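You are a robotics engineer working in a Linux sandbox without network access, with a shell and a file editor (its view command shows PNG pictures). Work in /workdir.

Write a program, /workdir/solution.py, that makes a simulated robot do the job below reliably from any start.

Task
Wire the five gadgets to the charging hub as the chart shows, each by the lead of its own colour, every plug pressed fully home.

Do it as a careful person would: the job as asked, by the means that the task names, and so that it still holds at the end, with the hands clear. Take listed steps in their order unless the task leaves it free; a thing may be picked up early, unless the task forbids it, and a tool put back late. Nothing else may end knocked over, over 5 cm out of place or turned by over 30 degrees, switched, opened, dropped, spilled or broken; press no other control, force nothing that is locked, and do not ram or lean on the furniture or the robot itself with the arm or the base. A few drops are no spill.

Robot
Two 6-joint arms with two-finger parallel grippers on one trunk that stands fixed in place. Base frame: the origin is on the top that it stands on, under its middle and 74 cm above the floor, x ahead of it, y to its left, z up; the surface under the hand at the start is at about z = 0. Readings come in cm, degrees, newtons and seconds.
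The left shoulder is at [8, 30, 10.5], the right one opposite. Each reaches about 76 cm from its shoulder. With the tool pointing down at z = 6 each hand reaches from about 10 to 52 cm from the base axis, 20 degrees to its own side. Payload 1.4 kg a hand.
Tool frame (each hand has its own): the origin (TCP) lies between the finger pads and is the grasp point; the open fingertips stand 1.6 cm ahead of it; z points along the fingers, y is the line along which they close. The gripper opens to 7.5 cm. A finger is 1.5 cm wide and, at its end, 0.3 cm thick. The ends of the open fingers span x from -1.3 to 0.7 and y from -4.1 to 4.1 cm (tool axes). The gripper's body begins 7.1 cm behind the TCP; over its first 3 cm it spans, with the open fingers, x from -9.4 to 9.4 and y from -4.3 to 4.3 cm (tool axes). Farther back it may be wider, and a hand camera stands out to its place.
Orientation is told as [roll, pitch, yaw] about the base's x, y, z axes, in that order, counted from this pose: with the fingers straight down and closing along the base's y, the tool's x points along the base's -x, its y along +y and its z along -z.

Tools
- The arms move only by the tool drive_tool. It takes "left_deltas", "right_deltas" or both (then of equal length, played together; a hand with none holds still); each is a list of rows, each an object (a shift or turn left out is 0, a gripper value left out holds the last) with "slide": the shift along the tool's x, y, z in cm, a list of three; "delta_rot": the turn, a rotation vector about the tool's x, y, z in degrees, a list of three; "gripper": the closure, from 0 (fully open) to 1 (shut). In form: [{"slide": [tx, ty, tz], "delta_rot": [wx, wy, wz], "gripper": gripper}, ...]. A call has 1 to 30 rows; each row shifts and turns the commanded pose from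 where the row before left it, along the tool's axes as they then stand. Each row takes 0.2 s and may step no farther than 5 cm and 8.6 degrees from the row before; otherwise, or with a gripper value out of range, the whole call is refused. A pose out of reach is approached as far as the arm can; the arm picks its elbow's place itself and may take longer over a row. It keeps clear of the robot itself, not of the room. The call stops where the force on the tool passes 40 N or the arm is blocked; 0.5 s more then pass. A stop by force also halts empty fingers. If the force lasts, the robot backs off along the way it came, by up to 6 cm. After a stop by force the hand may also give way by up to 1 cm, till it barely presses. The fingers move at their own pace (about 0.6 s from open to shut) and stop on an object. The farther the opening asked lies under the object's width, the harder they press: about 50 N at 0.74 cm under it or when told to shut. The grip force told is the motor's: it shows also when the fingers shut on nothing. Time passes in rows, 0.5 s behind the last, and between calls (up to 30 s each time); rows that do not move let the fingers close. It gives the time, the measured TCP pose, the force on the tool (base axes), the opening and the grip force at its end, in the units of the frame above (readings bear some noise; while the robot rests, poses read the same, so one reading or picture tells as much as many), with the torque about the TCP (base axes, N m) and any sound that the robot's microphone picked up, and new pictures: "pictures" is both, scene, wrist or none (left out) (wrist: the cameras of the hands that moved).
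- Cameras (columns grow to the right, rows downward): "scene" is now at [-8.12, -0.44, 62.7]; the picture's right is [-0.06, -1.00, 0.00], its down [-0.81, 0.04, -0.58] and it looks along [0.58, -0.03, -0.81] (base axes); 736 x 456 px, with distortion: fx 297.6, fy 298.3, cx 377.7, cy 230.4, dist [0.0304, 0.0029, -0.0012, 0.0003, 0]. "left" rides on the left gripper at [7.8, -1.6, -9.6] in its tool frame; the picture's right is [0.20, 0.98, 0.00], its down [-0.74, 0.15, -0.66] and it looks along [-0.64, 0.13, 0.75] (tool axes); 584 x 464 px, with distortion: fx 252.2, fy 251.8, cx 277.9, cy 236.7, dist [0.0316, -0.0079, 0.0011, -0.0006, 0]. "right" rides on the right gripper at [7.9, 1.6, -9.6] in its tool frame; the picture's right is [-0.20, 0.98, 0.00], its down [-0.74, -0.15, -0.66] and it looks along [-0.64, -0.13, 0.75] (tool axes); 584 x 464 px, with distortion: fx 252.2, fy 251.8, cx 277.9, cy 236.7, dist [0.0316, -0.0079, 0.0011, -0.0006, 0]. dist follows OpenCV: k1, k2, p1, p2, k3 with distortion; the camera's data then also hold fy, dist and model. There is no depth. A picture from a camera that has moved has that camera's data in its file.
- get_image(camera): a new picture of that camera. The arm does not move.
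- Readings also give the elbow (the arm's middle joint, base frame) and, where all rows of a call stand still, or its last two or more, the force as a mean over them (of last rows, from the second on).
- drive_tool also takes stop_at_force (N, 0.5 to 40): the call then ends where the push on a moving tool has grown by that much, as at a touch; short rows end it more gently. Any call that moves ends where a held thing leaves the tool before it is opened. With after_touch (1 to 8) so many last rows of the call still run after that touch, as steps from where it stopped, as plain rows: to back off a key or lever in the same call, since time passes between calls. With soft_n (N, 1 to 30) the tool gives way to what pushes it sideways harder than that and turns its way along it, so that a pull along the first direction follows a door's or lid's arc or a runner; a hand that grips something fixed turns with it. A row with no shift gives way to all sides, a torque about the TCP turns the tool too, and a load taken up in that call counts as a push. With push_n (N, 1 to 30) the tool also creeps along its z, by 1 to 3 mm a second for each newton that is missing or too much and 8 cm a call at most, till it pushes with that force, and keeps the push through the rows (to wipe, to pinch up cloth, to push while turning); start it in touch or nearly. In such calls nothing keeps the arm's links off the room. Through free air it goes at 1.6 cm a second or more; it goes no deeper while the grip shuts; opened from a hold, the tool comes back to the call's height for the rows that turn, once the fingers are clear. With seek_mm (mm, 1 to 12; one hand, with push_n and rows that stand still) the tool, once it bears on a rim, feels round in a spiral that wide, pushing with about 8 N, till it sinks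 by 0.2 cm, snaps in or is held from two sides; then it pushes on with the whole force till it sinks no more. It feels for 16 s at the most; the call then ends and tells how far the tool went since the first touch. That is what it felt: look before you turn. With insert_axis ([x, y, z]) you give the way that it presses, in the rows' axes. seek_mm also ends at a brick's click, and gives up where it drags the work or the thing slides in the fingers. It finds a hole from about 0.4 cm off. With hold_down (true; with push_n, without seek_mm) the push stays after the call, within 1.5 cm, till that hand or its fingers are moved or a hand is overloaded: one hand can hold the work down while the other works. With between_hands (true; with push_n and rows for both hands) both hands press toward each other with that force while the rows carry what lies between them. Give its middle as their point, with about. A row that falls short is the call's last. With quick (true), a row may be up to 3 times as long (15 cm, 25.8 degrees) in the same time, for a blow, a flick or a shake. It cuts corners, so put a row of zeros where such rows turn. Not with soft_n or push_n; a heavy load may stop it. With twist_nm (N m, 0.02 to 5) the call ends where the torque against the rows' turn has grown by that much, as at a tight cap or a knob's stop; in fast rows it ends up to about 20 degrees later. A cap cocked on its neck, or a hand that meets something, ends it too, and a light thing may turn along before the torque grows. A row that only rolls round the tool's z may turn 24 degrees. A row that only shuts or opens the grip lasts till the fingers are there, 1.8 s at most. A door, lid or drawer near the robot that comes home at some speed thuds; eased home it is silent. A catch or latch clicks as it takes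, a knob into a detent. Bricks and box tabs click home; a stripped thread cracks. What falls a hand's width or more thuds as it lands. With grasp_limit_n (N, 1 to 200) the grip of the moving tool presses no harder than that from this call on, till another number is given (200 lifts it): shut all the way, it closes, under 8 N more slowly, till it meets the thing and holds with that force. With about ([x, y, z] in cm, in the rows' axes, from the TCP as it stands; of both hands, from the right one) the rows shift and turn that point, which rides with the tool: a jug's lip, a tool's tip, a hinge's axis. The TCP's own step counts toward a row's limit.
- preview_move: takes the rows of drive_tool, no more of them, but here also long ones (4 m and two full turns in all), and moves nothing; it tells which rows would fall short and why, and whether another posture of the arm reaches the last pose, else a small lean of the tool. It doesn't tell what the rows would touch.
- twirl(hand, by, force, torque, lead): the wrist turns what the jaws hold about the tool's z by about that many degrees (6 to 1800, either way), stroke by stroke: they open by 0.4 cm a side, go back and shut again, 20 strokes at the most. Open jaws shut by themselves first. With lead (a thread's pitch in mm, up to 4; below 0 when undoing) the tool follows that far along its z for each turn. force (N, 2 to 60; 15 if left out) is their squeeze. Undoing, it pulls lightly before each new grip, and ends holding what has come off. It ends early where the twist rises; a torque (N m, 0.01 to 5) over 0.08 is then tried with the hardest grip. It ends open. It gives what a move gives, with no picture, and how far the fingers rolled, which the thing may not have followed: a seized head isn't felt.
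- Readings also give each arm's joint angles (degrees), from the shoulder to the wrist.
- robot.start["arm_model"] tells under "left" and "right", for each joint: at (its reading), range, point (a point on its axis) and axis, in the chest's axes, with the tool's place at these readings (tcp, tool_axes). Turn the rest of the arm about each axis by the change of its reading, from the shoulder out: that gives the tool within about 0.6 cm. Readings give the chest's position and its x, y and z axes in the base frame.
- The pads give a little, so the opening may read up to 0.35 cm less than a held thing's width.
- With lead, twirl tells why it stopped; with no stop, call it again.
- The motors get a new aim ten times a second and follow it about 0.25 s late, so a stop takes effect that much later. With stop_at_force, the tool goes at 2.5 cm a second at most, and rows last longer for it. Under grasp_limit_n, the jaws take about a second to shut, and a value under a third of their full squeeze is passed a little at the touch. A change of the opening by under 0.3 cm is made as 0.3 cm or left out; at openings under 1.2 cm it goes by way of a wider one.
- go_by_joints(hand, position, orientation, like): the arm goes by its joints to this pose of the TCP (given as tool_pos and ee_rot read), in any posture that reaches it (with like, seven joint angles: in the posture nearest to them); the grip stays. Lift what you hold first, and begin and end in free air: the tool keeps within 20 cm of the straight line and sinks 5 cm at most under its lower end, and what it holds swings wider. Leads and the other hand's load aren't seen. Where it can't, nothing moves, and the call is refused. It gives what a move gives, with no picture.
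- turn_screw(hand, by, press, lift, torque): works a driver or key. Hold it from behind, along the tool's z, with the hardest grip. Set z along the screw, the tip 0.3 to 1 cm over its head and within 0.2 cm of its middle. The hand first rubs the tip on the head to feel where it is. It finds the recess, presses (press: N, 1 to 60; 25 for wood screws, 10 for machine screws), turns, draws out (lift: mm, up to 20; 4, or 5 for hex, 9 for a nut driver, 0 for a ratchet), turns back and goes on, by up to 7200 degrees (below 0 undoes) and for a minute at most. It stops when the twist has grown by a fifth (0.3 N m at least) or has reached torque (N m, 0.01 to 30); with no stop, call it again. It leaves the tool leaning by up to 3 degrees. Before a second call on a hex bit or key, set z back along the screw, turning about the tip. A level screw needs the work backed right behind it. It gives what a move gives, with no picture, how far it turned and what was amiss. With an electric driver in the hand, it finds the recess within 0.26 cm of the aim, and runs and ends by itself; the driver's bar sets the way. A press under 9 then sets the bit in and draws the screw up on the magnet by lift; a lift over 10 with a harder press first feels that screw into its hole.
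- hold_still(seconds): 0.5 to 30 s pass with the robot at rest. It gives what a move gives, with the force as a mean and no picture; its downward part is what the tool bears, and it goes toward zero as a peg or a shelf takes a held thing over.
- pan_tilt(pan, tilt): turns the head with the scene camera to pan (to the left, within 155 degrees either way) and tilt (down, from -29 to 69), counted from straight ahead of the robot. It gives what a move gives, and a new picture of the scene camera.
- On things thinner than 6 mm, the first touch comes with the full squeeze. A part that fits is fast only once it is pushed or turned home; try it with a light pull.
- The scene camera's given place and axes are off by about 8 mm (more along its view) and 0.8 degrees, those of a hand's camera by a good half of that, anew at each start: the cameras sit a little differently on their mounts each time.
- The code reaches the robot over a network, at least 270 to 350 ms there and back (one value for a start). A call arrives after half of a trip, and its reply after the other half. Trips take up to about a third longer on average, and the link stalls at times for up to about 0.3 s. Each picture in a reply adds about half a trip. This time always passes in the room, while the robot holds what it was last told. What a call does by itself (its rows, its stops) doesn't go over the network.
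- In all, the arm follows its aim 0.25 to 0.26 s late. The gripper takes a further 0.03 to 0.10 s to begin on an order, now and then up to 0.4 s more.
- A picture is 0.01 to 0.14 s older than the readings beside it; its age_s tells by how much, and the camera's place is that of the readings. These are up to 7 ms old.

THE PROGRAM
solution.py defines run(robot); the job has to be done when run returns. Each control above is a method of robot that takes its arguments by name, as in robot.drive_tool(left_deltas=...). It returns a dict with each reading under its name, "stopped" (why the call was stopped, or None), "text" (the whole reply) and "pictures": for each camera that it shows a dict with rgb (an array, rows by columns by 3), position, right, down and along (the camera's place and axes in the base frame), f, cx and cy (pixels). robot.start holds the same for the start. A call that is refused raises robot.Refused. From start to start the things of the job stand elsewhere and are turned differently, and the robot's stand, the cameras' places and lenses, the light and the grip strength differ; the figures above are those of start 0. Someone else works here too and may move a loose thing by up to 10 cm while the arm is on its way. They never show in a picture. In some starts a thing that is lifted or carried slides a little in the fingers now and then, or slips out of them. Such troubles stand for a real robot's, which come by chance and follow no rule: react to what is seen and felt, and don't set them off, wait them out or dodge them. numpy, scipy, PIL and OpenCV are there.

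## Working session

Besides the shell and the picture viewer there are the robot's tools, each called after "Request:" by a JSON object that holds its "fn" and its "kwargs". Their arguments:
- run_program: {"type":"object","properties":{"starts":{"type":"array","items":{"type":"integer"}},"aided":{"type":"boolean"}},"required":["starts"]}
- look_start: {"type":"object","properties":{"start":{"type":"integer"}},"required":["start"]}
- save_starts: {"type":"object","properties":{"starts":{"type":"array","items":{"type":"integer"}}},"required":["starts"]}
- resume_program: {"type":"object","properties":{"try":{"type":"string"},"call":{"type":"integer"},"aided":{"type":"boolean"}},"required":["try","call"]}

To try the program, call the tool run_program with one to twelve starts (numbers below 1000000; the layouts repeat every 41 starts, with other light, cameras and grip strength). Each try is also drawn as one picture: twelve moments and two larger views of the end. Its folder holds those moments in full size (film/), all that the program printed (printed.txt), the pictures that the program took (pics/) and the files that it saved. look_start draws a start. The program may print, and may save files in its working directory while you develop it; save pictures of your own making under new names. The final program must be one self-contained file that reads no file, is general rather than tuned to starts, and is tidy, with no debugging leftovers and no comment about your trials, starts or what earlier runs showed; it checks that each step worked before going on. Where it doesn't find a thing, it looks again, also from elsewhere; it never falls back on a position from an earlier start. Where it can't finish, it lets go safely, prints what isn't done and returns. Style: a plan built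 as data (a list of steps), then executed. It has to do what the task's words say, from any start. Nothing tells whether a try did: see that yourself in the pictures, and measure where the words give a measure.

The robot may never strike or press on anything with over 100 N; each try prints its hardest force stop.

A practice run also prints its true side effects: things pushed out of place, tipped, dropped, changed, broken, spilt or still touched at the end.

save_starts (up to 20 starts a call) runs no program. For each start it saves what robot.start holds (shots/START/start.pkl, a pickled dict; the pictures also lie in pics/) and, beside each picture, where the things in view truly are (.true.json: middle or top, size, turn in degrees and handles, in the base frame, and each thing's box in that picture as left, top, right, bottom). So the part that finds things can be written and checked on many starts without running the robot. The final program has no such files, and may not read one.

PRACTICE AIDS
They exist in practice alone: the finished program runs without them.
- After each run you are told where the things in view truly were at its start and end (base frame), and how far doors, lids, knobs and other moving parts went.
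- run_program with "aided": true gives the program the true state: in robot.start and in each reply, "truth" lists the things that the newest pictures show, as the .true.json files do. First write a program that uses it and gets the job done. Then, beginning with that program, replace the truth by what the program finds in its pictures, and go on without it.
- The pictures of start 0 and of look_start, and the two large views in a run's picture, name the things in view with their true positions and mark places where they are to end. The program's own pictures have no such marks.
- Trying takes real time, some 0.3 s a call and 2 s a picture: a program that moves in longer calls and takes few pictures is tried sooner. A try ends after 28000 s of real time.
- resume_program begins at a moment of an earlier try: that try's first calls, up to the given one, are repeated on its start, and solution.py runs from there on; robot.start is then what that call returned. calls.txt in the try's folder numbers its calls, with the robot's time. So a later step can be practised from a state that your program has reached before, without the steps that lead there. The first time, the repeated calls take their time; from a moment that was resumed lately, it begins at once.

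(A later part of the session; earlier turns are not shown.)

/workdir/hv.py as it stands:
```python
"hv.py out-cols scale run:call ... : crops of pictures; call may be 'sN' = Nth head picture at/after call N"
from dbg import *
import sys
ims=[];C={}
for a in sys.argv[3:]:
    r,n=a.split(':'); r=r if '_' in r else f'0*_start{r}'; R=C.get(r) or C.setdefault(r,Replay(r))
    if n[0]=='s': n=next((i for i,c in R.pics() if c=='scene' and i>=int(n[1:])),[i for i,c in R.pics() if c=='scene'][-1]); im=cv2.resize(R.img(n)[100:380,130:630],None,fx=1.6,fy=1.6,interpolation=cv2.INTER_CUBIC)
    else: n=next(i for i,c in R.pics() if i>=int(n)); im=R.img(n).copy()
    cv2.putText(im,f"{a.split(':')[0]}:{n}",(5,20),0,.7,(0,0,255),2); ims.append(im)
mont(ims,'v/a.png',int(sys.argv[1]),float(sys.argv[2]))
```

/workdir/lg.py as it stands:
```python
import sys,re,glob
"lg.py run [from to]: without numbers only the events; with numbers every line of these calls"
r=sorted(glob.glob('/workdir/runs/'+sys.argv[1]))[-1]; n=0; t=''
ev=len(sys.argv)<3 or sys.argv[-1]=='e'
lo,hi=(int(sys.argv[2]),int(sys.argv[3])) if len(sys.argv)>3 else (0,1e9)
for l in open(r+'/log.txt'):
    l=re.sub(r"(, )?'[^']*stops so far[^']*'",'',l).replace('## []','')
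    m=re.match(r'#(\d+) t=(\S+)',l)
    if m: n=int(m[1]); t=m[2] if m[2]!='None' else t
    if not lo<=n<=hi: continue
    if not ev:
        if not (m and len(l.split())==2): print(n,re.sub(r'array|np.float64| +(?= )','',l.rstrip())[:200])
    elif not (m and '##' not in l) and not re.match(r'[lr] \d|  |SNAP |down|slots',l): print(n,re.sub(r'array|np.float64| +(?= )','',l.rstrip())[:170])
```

View /workdir/v/a.png

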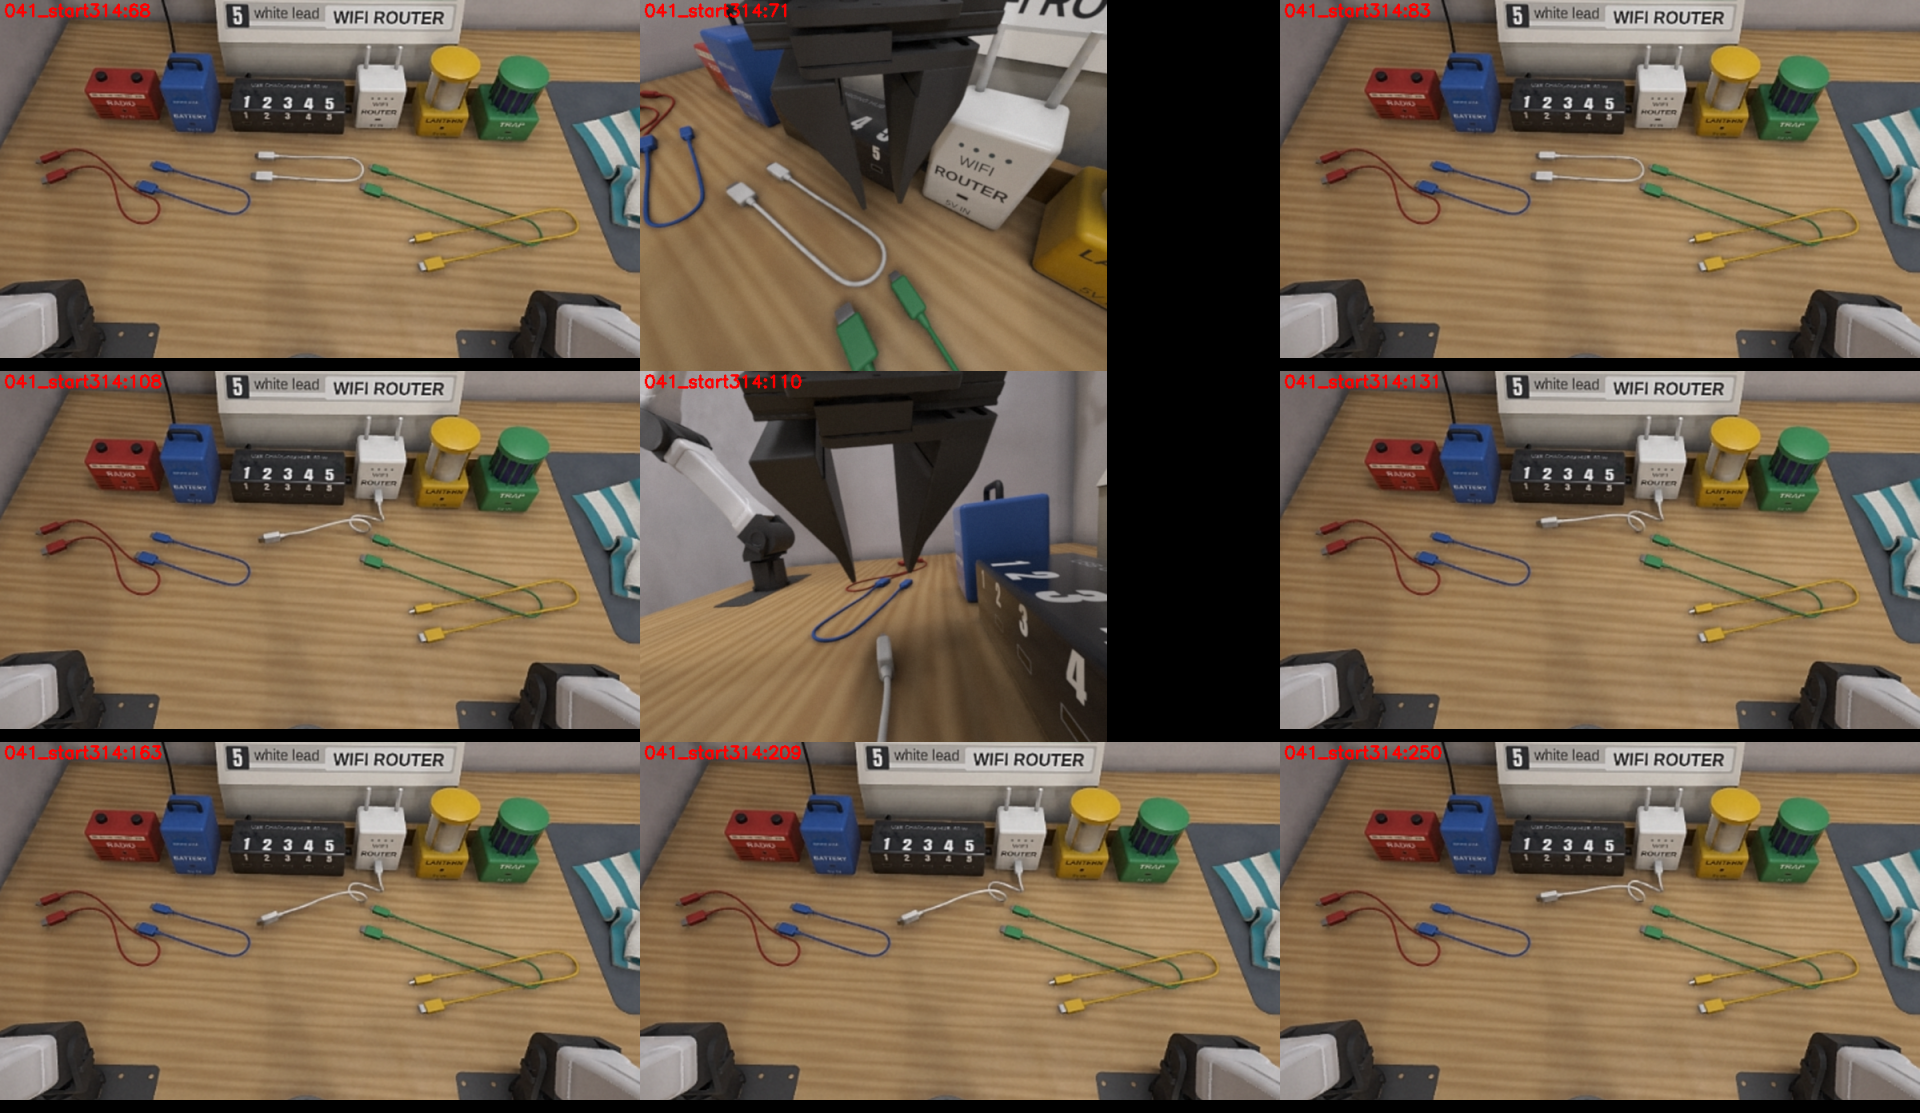

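```bash
cd /workdir && python3 lg.py 041_start314 70 78 | cut -c1-150; python3 lg.py 041_start314 300 900 e | cut -c1-130 | grep -v "spiral\|press \|eased\|face \|touch\|width\|weight\|go_by\|pan_tilt\|close look\|held"
```

```text
70 r 10 [ 32.88 -29.99 31.14] [-0.1 0.2 1. 0.5 -0.1 -0.4] [-0.1 0.6 1.3] 6.02
71 #71 t=194.8 right
71 r 11 [37.77 -7.55 8.45] [ 0.2 0.8 0. -0. 0.2 -0.3] [ 1. -0.1 0.8] 1.98
71 cord [-0.15 0.02 0.2 ] -0.0 0.0 1.0 0.92
72 r 4 [37.65 -7.6 3.05] [ 0.2 1. 0.2 -0.1 0.3 -0.1] [1.2 0.6 1.2] 1.98
73 r 1 [37.42 -7.92 3.14] [ 0.2 0. -0.4 0.5 0.1 -0.1] [1.1 1.4 0.1] 1.98
74 r 1 [37.71 -7.57 3.37] [ 0.3 -0. -0.2 -0.3 0.2 0.3] [ 0.9 0.8 -0.1] 1.98
75 r 6 [37.58 -7.76 1.89] [ 0.2 1.4 1.2 -1.3 -0.1 0.1] [-0.2 0.5 7.7] 1.98
75 down [0.14 0.01 0.29] [-0.2 0.5 7.7]
76 r 1 [37.57 -7.73 1.75] [ 0.2 1.4 0.9 -0.9 -0. 0.1] [2.1 0.7 5.4] 0.26
76 width 0.26 0.4
77 r 3 [37.27 -8.02 2.42] [-0.1 -0.2 -0.6 0.3 -0.4 0.1] [-0.7 0.1 -0.2] 0.19
77 cord held 0.19 0.1
77  raise the fingers have not closed on the white cord alone
77 TROUBLE the fingers have not closed on the white cord alone
78 r 1 [37.29 -8. 2.55] [-0.1 -0.2 -0.3 -0. -0.4 0.1] [-1.3 -1. -0.1] 1.79
300 RELAY green hub [ 26.17 -37.48 -174.5 ] [ 29.24 -16.48 90. ] right [-1.3 -0. 1.6] [ 0. 0. -1.]
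316 RELAY green hub [ 28.27 -18.36 135.6 ] [35.24 -6.36 75. ] left [-0.05 -0. 1.66] [-0.67 0. -0.74]
332 TAKE green hub [34.3 -6.46 92.47] right
348 #348 t=877.9 ## ['heard: snap']
351 STEP plug the red lead into the pocket radio
355 STATE red [ 35.81 45.53 120.47] False 0.11 False False [ 32.06 43.17 121.54]
355 LAY red gadget [ 27.81 24.51 213.47] left 0 {'gadget': ([37.04, 34.06, 19.6 ]), 'hub': ([35.43, 38.18, 20.66])} 7.102510664991
357 cord [-0.06 0.08 0. ] -0.1 0.0 0.99 0.91
373 STATE red [36.43 32.34 6.19] True 0.1 False False [34.47 35.26 -0.38]
373 LAY red gadget [ 21.8 47.89 147.19] left 0 {'gadget': ([37.96, 43.24, 50.04]), 'hub': ([34.52, 43.99, 43.47])} 7.9500477337422
375 cord [0.05 0.08 0. ] -0.1 0.0 1.0 0.66
390 RELAY red gadget [ 27.35 45.38 -105.69] [ 35.24 30.38 -75. ] left [-0.71 -0. 1.74] [-0.34 0. -0.94]
406 TAKE red gadget [ 35.09 30.28 -79.96] left
424 #424 t=1076.3 ## ['heard: snap']
427 STEP plug the red lead into port 3
431 TAKE red hub [33.31 45.55 9.51] left
446 #446 t=1133.7 ## ['heard: snap']
449 STEP plug the blue lead into the battery pack
453 STATE blue [36.06 26.02 52.64] True 0.22 False True [31.1 28.01 77.53]
453 TAKE blue gadget [36.06 26.02 52.64] left
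470 #470 t=1194.4 ## ['heard: snap']
473 STEP plug the blue lead into port 1
477 TAKE blue hub [33.26 31.88 51.9 ] left
492 #492 t=1250.2 ## ['heard: snap']
495 STEP plug the yellow lead into the emergency lantern
499 TROUBLE no hand can get at the yellow plug for the gadget
499 STEP plug the yellow lead into the emergency lantern
500 TROUBLE no hand can get at the yellow plug for the gadget
500 STEP plug the yellow lead into the emergency lantern
501 TROUBLE no hand can get at the yellow plug for the gadget
501 STEP plug the yellow lead into the emergency lantern
502 TROUBLE no hand can get at the yellow plug for the gadget
502 STEP plug the yellow lead into port 2
503 STATE yellow [ 31.71 -34.95 -166.31] False 0.76 True True None
503 RELAY yellow hub [ 31.71 -34.95 -166.31] [ 29.24 1.05 -15. ] right [-0.71 -0. 1.74] [-0.34 0. -0.94]
505 TROUBLE the yellow plug lies otherwise than it seemed
507 STEP plug the yellow lead into port 2
511 STATE yellow [ 32.33 -34.25 163.72] False 0.65 True True None
511 RELAY yellow hub [ 32.33 -34.25 163.72] [ 35.24 -1.25 -30. ] right [-0.71 -0.27 1.83] [-0.34 0.15 -0.93]
519 TROUBLE the fingers have not closed on the yellow plug alone
522 STEP plug the yellow lead into port 2
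526 STATE yellow [ 34.04 -37.27 -81.98] True 0.88 False True [ 31.74 -35.55 -65.35]
526 LAY yellow hub [ 30.77 -11.76 -35.35] right 0 {'hub': ([ 32.34, 0.08, -30. ]), 'gadget': ([ 30.14, -3.73, -30. ])} 3.805932382
528 cord [0. 0. 0.] -0.0 0.0 1.0 1.0
543 STATE yellow [ 32.39 0.77 -28.44] True 0.13 False False [ 30.45 -1.78 -23.81]
543 TAKE yellow hub [ 32.39 0.77 -28.44] left
560 #560 t=1429.6 ## ['heard: snap']
563 STEP plug the yellow lead into the emergency lantern
567 TAKE yellow gadget [ 31.2 -2.46 -22.11] right
582 #582 t=1484.8 ## ['heard: snap']
585 STEP check that every plug is home
589 STEP take the hands clear
590 STEP draw the leads off the gadgets
590 STEP plug in the leads that arch over a gadget
590 STEP stand the gadgets against the rail
591 STEP plug the white lead into port 5
592 TROUBLE no hand can get at the white plug for the hub
592 STEP plug the white lead into port 5
593 TAKE white hub [ 39.74 7.7 -68.58] left
595 TROUBLE the white plug lies otherwise than it seemed
597 STEP plug the white lead into port 5
601 TAKE white hub [ 40.08 5.71 -68.51] left
606 TROUBLE something holds the hand up
608 STEP plug the white lead into port 5
612 TAKE white hub [ 40.08 5.71 -68.51] left
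619 TROUBLE the fingers have not closed on the white plug alone
622 STEP check that every plug is home
626 STEP take the hands clear
627 STEP draw the leads off the gadgets
627 STEP plug in the leads that arch over a gadget
627 STEP stand the gadgets against the rail
628 STEP plug the white lead into port 5
629 TAKE white hub [ 39.34 7.67 -78. ] left
636 STRETCH [ 17.24 -4.33 -105. ]
645 TAKE white hub [ 18.66 -0.01 125.66] right
651 STRETCH [ 23.24 5.99 105. ]
660 TAKE white hub [ 24.16 4.85 117.21] right
667 STRETCH [ 32.24 10.85 105. ]
676 RELAY white hub [ 34.19 7.53 -77.62] [ 35.24 -10.47 -60. ] right [-0.71 -0. 1.74] [-0.34 0. -0.94]
691 RELAY white hub [ 32.02 -7.59 146.51] [32.24 7.41 90. ] right [-1.99 0. 1.74] [ 0.34 0. -0.94]
698 TROUBLE the fingers have not closed on the white plug alone
701 STEP plug the white lead into port 5
705 TAKE white hub [ 30.03 -6.72 119.96] right
723 #723 t=1820.5 ## ['heard: snap']
726 STEP check that every plug is home
730 STEP take the hands clear
731 STEP again
739 AGAIN green gadget 1.28
750 STEP again
759 AGAIN green hub 1.7
```

```bash
cd /workdir && python3 hv.py 3 0.8 041_start314:s275 041_start314:s372 041_start314:s389 041_start314:s498 041_start314:s591 041_start314:s628 041_start314:s644 041_start314:s659 041_start314:s675 041_start314:s690 041_start314:s704 041_start314:s729
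```

```text
(no output)
```

View /workdir/v/a.png

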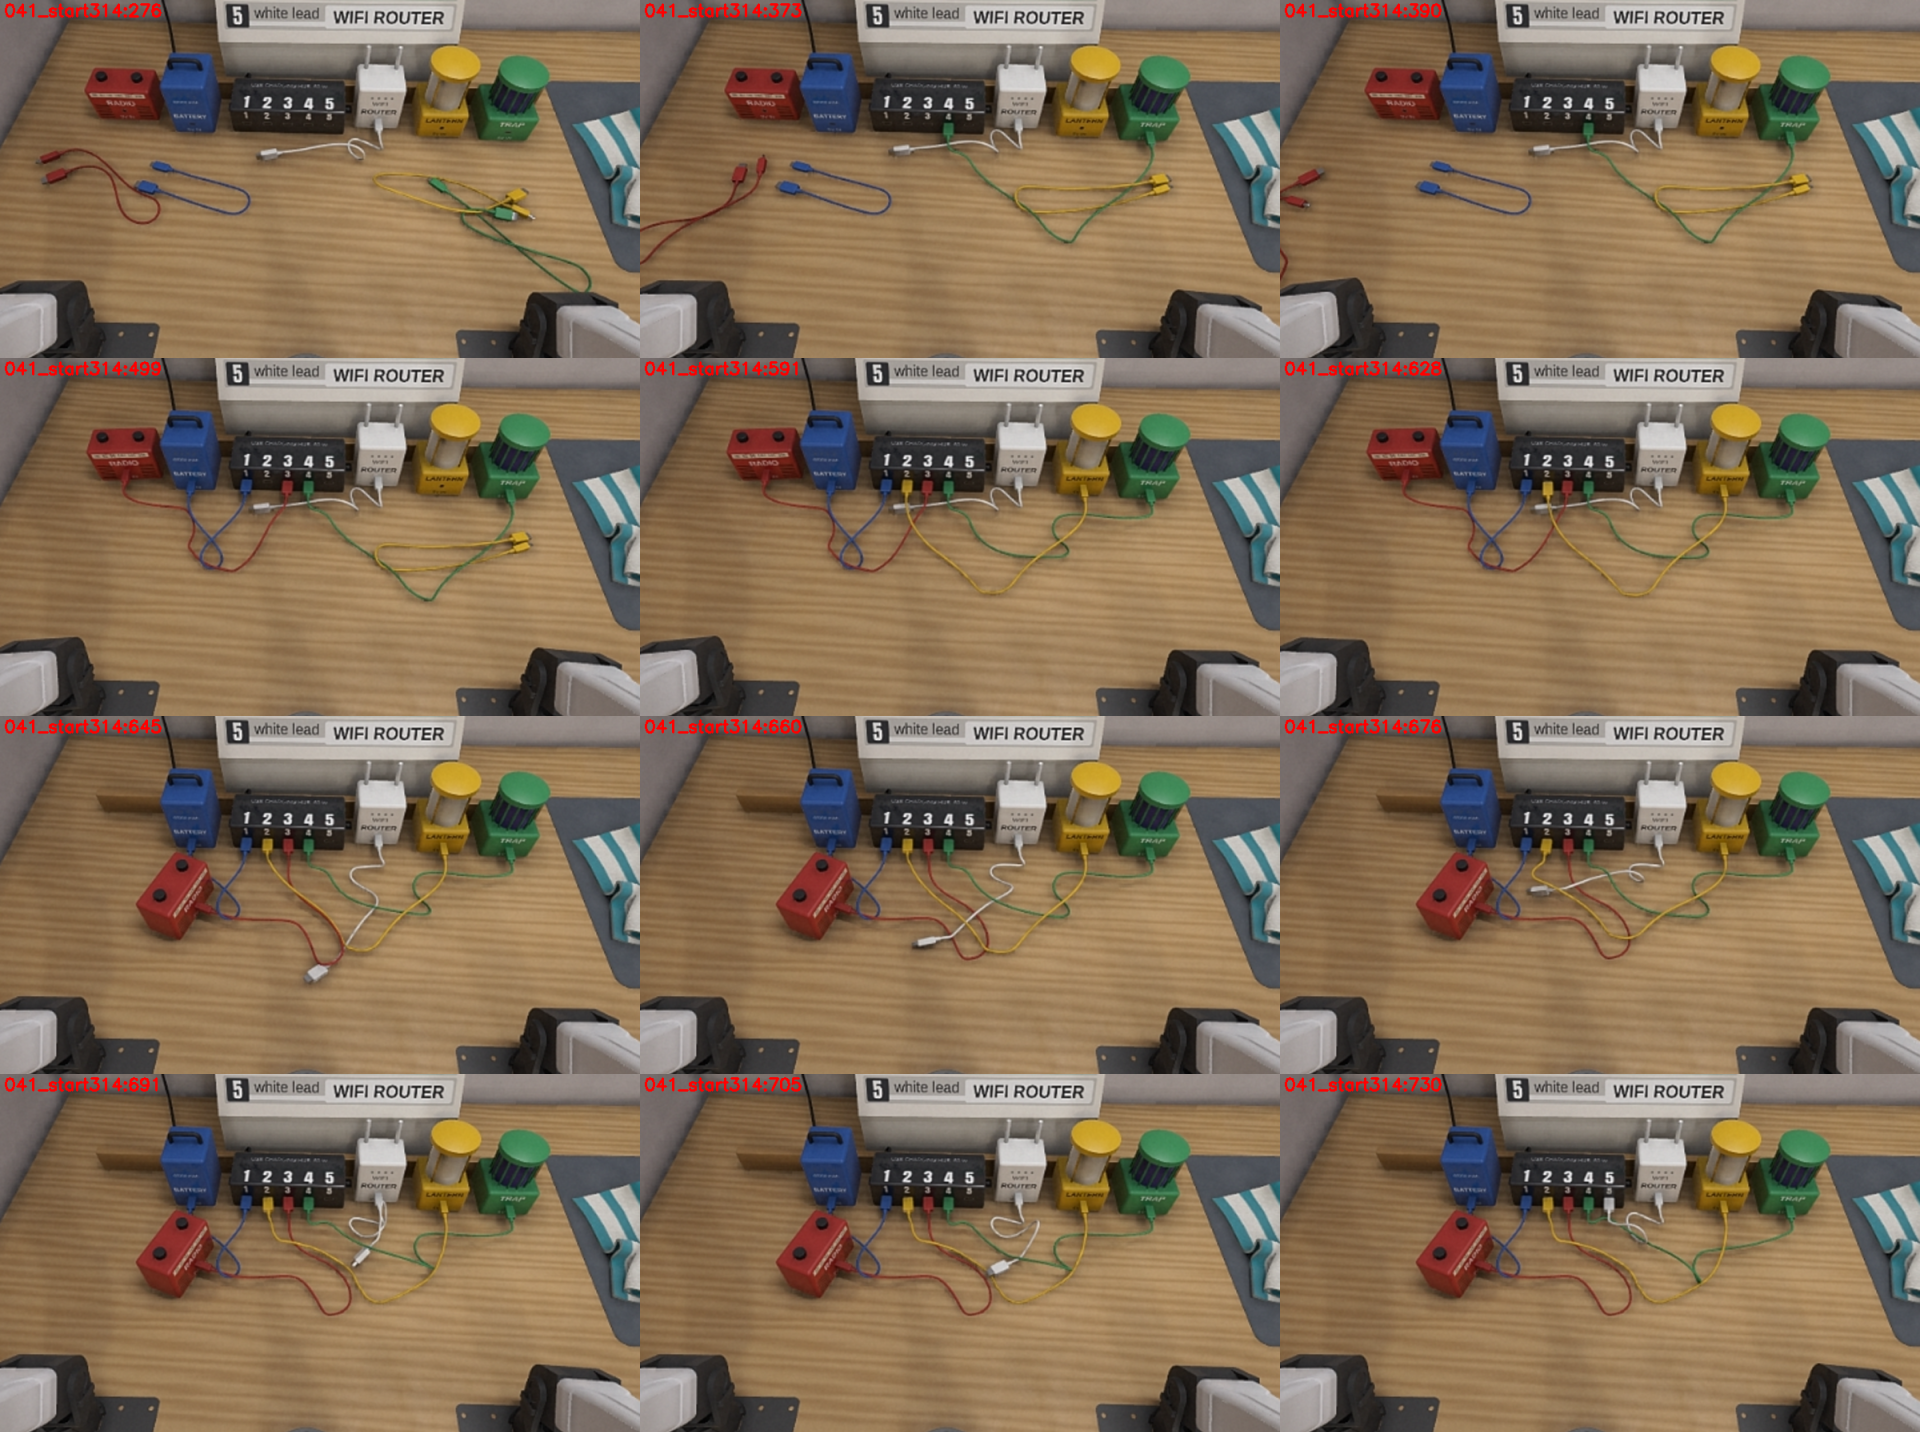

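```bash
cd /workdir && for f in runs/041*/log.txt; do grep -B7 "^cord held" $f | grep "^down\|^cord held" | paste - - | sed "s#^#${f:5:12} #"; done | cut -c1-120; python3 lg.py 041_start291 442 500 | cut -c1-150 | grep -v "gadget [a-z]* \[\|plugs "
```

```text
041_start289 down [ 0.24 -0.04 -0.17] [ 0.7 -0.5  5.5]	cord held 0.3 5.3
041_start289 down [0.74 0.76 1.28] [ 3.9  7.1 22.6]	cord held 7.44 50.9
041_start289 down [-1.41 -1.21  1.64] [-1.8 -1.2 21.8]	cord held 7.5 51.5
041_start289 down [-0.65 -0.18  1.45] [-3.9  2.5 23.1]	cord held 7.53 52.0
041_start289 down [-0.02 -0.07 -0.23] [ 0.4 -1.6  6.9]	cord held 0.33 6.2
041_start289 down [0.7  0.   1.43] [-0.3  1.2 19.1]	cord held 7.53 51.9
041_start289 down [-0.28 -0.47  0.06] [1.6 0.1 3. ]	cord held 7.53 51.4
041_start289 down [ 0.02 -0.55  0.37] [1.  1.4 5.5]	cord held 7.53 51.9
041_start289 down [ 0.68 -0.33  1.31] [ 2.2  0.7 20.7]	cord held 7.53 52.1
041_start289 down [ 0.06 -0.22  1.38] [-0.4 -3.3 19.1]	cord held 7.53 51.0
041_start289 down [ 0.04  0.02 -0.25] [0.2 1.5 8.4]	cord held 0.33 4.6
041_start289 down [-0.13  0.09 -0.33] [-2.2 -0.7  3.6]	cord held 0.3 6.6
041_start291 down [-0.   -0.02 -0.18] [-0.7  2.2  9.5]	cord held 0.33 6.2
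041_start291 down [-0.02 -0.11 -0.02] [1.  0.  7.6]	cord held 0.33 5.5
041_start291 down [-0.09  0.03 -0.23] [0.8 1.  6.1]	cord held 0.33 5.7
041_start292 down [-0.01  0.14  0.01] [-3.1 -2.4  5.5]	cord held 0.29 5.8
041_start292 down [ 0.1  -0.08 -0.11] [0.7 0.  6.4]	cord held 0.32 6.4
041_start292 down [-0.03  0.09  0.19] [1.3 1.3 7.1]	cord held 0.32 4.9
041_start292 down [ 0.08 -0.21  0.09] [1.7 0.5 5.4]	cord held 0.32 7.3
041_start292 down [0.09 0.16 0.23] [-1.  -0.7  3.1]	cord held 0.32 5.2
041_start292 down [ 0.11 -0.06  0.23] [-1.5  0.6  7.3]	cord held 0.32 7.2
041_start294 down [-0.01  0.12 -0.19] [-0.3 -0.3  7.2]	cord held 0.32 5.7
041_start294 down [ 0.09 -0.1  -0.26] [-2.6  0.4  6.4]	cord held 0.32 6.3
041_start294 down [ 0.08 -0.12 -0.27] [-0.6  0.   3.7]	cord held 0.3 6.6
041_start294 down [ 0.    0.01 -0.26] [0.5 0.4 7.3]	cord held 0.3 7.5
041_start294 down [-0.04  0.14 -0.2 ] [0.6 1.2 6.1]	cord held 0.3 6.6
041_start300 down [ 0.09 -0.17  0.  ] [2.2 0.1 5.4]	cord held 0.34 3.4
041_start300 down [0.05 0.12 0.01] [0.8 1.7 4.6]	cord held 0.32 5.6
041_start300 down [-0.15 -0.03  0.04] [-0.3  0.   5.2]	cord held 0.31 6.9
041_start300 down [0.03 0.05 0.11] [-0.7  0.7  5.7]	cord held 0.32 6.4
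041_start302 down [ 0.04 -0.01 -0.25] [-1.1  1.1  8.9]	cord held 0.31 7.0
041_start302 down [-0.08  0.07 -0.17] [-1.   0.3  7.9]	cord held 0.32 5.7
041_start302 down [-0.06  0.07  0.07] [-1.   1.3  5.6]	cord held 0.29 6.7
041_start302 down [ 0.02 -0.06 -0.14] [-0.5  2.1  6.5]	cord held 0.32 5.7
041_start302 down [-0.09 -0.05 -0.02] [0.3 0.7 8.8]	cord held 0.32 4.7
041_start302 down [ 0.02  0.01 -0.16] [ 0.4 -0.9  6.2]	cord held 0.32 6.1
041_start302 down [ 0.05 -0.03 -0.2 ] [-0.4  0.7  5.4]	cord held 0.32 5.8
041_start302 down [-0.05  0.13 -0.06] [-2.8  0.7  8.5]	cord held 0.32 4.8
041_start313 down [ 0.06 -0.14  0.13] [0.2 0.1 1.2]	cord held 0.31 8.6
041_start313 down [-0.05  0.02 -0.2 ] [-0.8  0.1  7.9]	cord held 0.32 6.5
041_start313 down [ 0.12 -0.05 -0.25] [-0.3 -2.1  5.5]	cord held 0.32 6.0
041_start313 down [-0.05 -0.03 -0.36] [0.9 0.3 6.5]	cord held 0.32 4.3
041_start313 down [-0.07  0.02 -0.09] [-0.4  0.9  8.5]	cord held 0.32 4.9
041_start313 down [ 0.02  0.03 -0.27] [-0.9  0.6  7.1]	cord held 0.33 4.8
041_start313 down [-0.14 -0.15 -0.26] [-0.5 -1.1  8.3]	cord held 0.31 6.5
041_start313 down [ 0.    0.08 -0.1 ] [-0.8  1.  10.3]	cord held 0.32 5.5
041_start313 down [-0.09  0.06 -0.24] [0.3 0.1 6.3]	cord held 0.31 7.3
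041_start314 down [0.14 0.01 0.29] [-0.2  0.5  7.7]	cord held 0.19 0.1
041_start314 down [-0.04  0.12 -0.15] [ 1.4 -0.5  9.4]	cord held 0.32 6.2
041_start314 down [ 0.06  0.09 -0.2 ] [ 0.  -0.1  6.6]	cord held 0.32 5.9
041_start314 down [ 0.04 -0.   -0.13] [1.  1.8 7.4]	cord held 0.32 4.1
041_start314 down [-0.09  0.02 -0.17] [ 1.1 -0.8  6.5]	cord held 0.32 5.3
041_start319 down [ 0.01  0.01 -0.2 ] [-4.4  1.7  7.8]	cord held 0.31 5.1
041_start319 down [ 0.12 -0.08 -0.16] [-0.4  0.2  5.4]	cord held 0.33 5.0
041_start319 down [ 0.02 -0.08 -0.08] [-0.2  0.5  8.2]	cord held 0.31 7.3
041_start319 down [0.05 0.01 0.02] [-0.9 -0.2  6.9]	cord held 0.33 6.0
041_start322 down [-0.12  0.   -0.12] [1.7 0.7 7.6]	cord held 0.32 7.8
041_start322 down [0.15 0.2  0.18] [-0.2  0.1  6.5]	cord held 0.32 8.1
041_start322 down [ 0.1   0.09 -0.12] [2.2 0.5 5.4]	cord held 0.32 6.6
041_start322 down [-0.03  0.03 -0.12] [0.9 1.1 5.1]	cord held 0.32 8.1
041_start322 down [-0.03  0.12 -0.06] [1.9 0.3 6.6]	cord held 0.32 6.6
041_start322 down [ 0.01 -0.13 -0.07] [0.  0.7 5.8]	cord held 0.32 5.8
041_start322 down [-0.04 -0.15 -0.24] [1.1 0.3 7.5]	cord held 0.32 7.6
041_start326 down [ 0.18  0.06 -0.24] [1.  0.3 6.3]	cord held 0.31 6.8
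041_start326 down [-0.11  0.08 -0.29] [ 1.1 -0.9  6.2]	cord held 0.31 5.1
041_start326 down [ 0.03  0.06 -0.27] [0.5 0.4 4.6]	cord held 0.31 7.0
041_start326 down [ 0.01  0.12 -0.15] [ 1.4 -0.5  8.2]	cord held 0.17 53.2
041_start326 down [-0.03  0.01 -0.17] [-4.3 -0.4  8.1]	cord held 0.31 5.5
041_start326 down [ 0.05 -0.05 -0.2 ] [-0.3  0.5  5.2]	cord held 0.31 6.1
442 #442 t=1212.1 pan_tilt scene
442 STEP again
443 r 10 [ 32.56 -30.22 30.79] [-0.1 0.3 0.6 0.5 -0.3 0.4] [-0.7 0.1 0.6] 2.41
444 #444 t=1220.0 right
444 r 6 [ 34.04 -25.43 9.74] [ 0.1 -0.2 0.8 -1.1 0.1 -0.1] [ 2.7 -0.2 1.7] 2.41
444 face [ 0.76 0.42 -0.25] 0.62 [-5.47 0.01 5.87]
445 r 7 [ 40.93 -24.55 5.97] [-0.2 0.8 -0.9 -0.7 -0.5 -0.3] [-2.7 0.1 -0.9] 2.41
446 r 1 [ 41.01 -24.42 6.03] [ 0. 0.7 -1.1 0.6 -0.2 -0.1] [-0.6 0.1 -0.3] 2.41
447 r 1 [ 41.15 -24.46 6.36] [ 0.1 0.2 -0.5 0.1 0.4 -0. ] [-0.6 0.1 -0.2] 2.41
448 r 3 [ 41.52 -24.38 5.11] [-0.1 3.2 1.2 -1.2 -0.3 0.1] [-12.7 -1.6 13.7] 2.38
449 r 1 [ 41.53 -24.5 5. ] [-0.3 3.7 1.2 -0.8 -1.1 -0.1] [-14. 0.1 13.6] 2.38
450 r 1 [ 41.55 -24.47 4.97] [-0.4 4. 1.3 0.6 -1.4 -0.1] [-15.5 -0.9 14.3] 2.38
451 r 1 [ 41.66 -24.58 5.13] [-0.1 4.2 1.3 0.8 -1.2 -0.1] [-14.4 -2. 13.1] 0.0
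451 AGAIN yellow gadget 0.0
452 r 4 [ 41.45 -24.15 5.54] [-0.5 2.2 -0.4 0.5 0.2 0. ] [-8.7 0.7 5.5] 2.38
453 r 7 [ 37.29 -24.49 11.96] [ 0.2 -0.4 -0.7 0.4 0.4 0.4] [-1.9 -0.7 -2.1] 2.41
454 r 5 [ 32.6 -29.86 29.87] [-0.6 -0.1 -0.7 0.5 -0.1 -0.6] [ 0.2 1.5 -3.4] 2.41
455 #455 t=1236.9 go_by_joints
456 r 10 [ 26.6 -30.2 60.83] [ 0.4 -0.1 -0.4 -0.7 0.4 -0.3] [-0.5 0.7 0.7] 2.41
456 SNAP 456
457 #457 t=1241.5 pan_tilt scene
457 STEP again
458 l 10 [32.49 29.99 30.88] [ 0.2 0.4 0.6 0.6 0.2 -0.1] [-0.1 0.1 0.2] 3.0
459 #459 t=1250.3 left
459 l 9 [34.12 8.06 9.57] [-0.2 0.7 0.9 -1.2 -0.8 -0.3] [0.3 0.1 1.7] 3.0
459 face [-0.13 0.06 -0.06] 0.8 [-5.66 -0.08 5.61]
460 l 6 [40.54 8.23 6.53] [ 0. 0.8 -0.8 -0.7 0.1 0.3] [-1.1 1.1 -0.2] 3.0
461 l 1 [40.4 8.17 6.44] [-0.2 0.8 -0.8 0.7 -0.6 -0. ] [-0.6 0.2 0.3] 3.0
462 l 3 [40.36 8.28 3.5 ] [-0.1 0.6 0.9 -1.1 0.3 0. ] [-0.8 0. 1.3] 3.0
463 l 1 [40.32 8.23 3.44] [-0. -0.8 0.6 -0.7 0.4 0.3] [ 1. -1. 0.4] 3.0
464 l 1 [40.3 8.27 3.65] [-0.1 -0.6 -0.8 0.5 0.3 -0.2] [-0.2 0.7 -0.8] 3.0
465 l 1 [40.32 8.24 3.69] [-0.1 -0.6 -0.7 0.4 0.3 0. ] [ 1.1 -0.7 -0.8] 1.68
465 AGAIN yellow hub 1.68
466 l 13 [40.65 8.48 3.78] [ 1.7 -0.2 -2.2 -11. -4.5 0.1] [-13. 2. 0.] 1.68
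466 press 11 [1. 0.34 0.22] [-13. 2. 0.] False
467 l 13 [40.81 8.53 3.87] [ 2.7 -0.1 -3.5 -17.1 -7.2 0.3] [-17.2 0.8 1.5] 1.68
467 press 17 [1.17 0.4 0.31] [-17.2 0.8 1.5] False
468 l 13 [41.04 8.61 3.99] [ 4.3 -0.2 -5.4 -26.6 -11.5 0.5] [-27.5 0.9 0.6] 1.68
468 press 26.6 [1.39 0.49 0.45] [-27.5 0.9 0.6] False
469 l 13 [41.03 8.61 3.96] [ 4.3 -0.3 -5.2 -27. -11.4 0.4] [-27.8 1.8 1.4] 1.68
469 press 26.6 [1.39 0.5 0.41] [-27.8 1.8 1.4] False
470 l 10 [40.47 8.33 3.7 ] [ 0.2 -0.4 0.3 -3.6 -1.1 -0.2] [-1.3 -0.6 1.7] 1.68
470 eased [0.81 0.15 0.09] [-1.3 -0.6 1.7]
471 l 4 [40.36 8.33 3.5 ] [ 0.2 -0.4 0.2 -0.7 0.3 0.1] [ 2.4 -0.8 0.6] 2.97
472 l 7 [36.4 8.22 10.54] [-0. -0.9 -0.5 0.3 -0.1 -0.1] [ 0.4 0.8 -2. ] 2.97
473 l 8 [32.63 29.94 29.83] [ 0.7 -0.3 -0.7 0.6 1. 0.7] [ 0.3 -1.1 -0.5] 2.97
474 #474 t=1284.0 go_by_joints
475 l 10 [26.28 29.94 60.91] [-1.4 -0.2 -0.1 -1.1 -1.3 0.9] [ 0.9 0.1 -3.1] 2.97
475 SNAP 475
476 #476 t=1288.3 pan_tilt scene
476 STEP again
477 l 10 [32.5 29.97 30.86] [ 0. 0.6 0.3 0.9 -0.2 -0.1] [0.4 0.1 0.9] 2.97
478 #478 t=1297.5 left
478 l 10 [34.29 4.58 9.3 ] [-0.6 0.4 0.7 -0.6 -1. -0.5] [-0.3 0.1 0.6] 2.97
478 face [-0.06 0.05 -0.07] 0.78 [-5.5 0.03 5.31]
479 l 5 [40.35 4.38 6.45] [ 0.5 0.4 -0.4 -0.8 0.7 0.5] [-2. 1.3 -0.6] 2.97
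480 l 1 [40.48 4.54 6.45] [ 0.5 -0.9 0.8 -0.6 0.9 0.6] [ 2. -2.7 -0.3] 2.97
481 l 3 [40.21 4.71 3.48] [ 0.4 0.7 0.3 -0.6 0.5 0.4] [ 0.3 -0.5 1.4] 2.97
482 l 1 [40.28 4.55 3.44] [ 0.2 0.6 -0.9 0.2 -0.6 -0.4] [-2.6 4.6 -1.2] 2.97
483 l 1 [40.48 4.65 3.71] [ 0.3 0. -0.6 0.3 -0. 0. ] [-0.7 0.5 -0.8] 2.97
484 l 1 [40.48 4.69 3.81] [ 0.3 0. -0.3 -0.2 0.1 0. ] [-1.7 0.8 -0.1] 1.68
484 AGAIN red hub 1.68
485 l 13 [40.72 4.8 3.93] [ 2.1 0. -2.2 -10.4 -5.4 0.1] [-12.6 0.2 0.7] 1.68
485 press 11 [1. 0.24 0.38] [-12.6 0.2 0.7] False
486 l 13 [40.87 4.95 3.97] [ 3.2 -0.2 -2.9 -16.7 -8.3 0.3] [-18.8 0.4 1.1] 1.68
486 press 17 [1.14 0.4 0.4 ] [-18.8 0.4 1.1] False
487 l 13 [41.16 5.03 4.13] [ 5.3 -0.3 -5.1 -26.6 -13.5 0.4] [-29.4 1.4 0.4] 1.68
487 press 28 [1.45 0.51 0.59] [-29.4 1.4 0.4] False
488 l 13 [41.16 5.1 4.1 ] [ 5.3 -0.2 -5.3 -26.8 -13.6 0.5] [-29.2 0.1 1.3] 1.68
488 press 28 [1.45 0.57 0.56] [-29.2 0.1 1.3] False
489 l 10 [40.52 4.68 3.83] [ 0.5 -0.4 0.2 -3.4 -1.2 -0.2] [-1.4 -0.2 2.5] 1.68
489 eased [0.79 0.1 0.23] [-1.4 -0.2 2.5]
490 l 4 [40.69 4.48 3.91] [ 0.1 -0.3 0.2 0.2 0.1 -0.1] [ 1. -0.9 -0.9] 2.97
491 l 7 [36.69 4.48 10.94] [-0.1 -0.9 -0.5 0.2 -0.1 -0.2] [-0.1 1.4 -3.3] 2.97
492 l 8 [32.54 29.92 29.95] [ 0.6 -0.5 -0.1 0. 0.7 0.5] [ 0.5 -1. 0.8] 2.97
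493 #493 t=1330.8 go_by_joints
494 l 10 [26.41 29.92 60.82] [-1.5 -0.2 -0.4 -0.9 -1.5 0.8] [0. 1.3 1.5] 2.97
494 SNAP 494
495 #495 t=1335.1 pan_tilt scene
```

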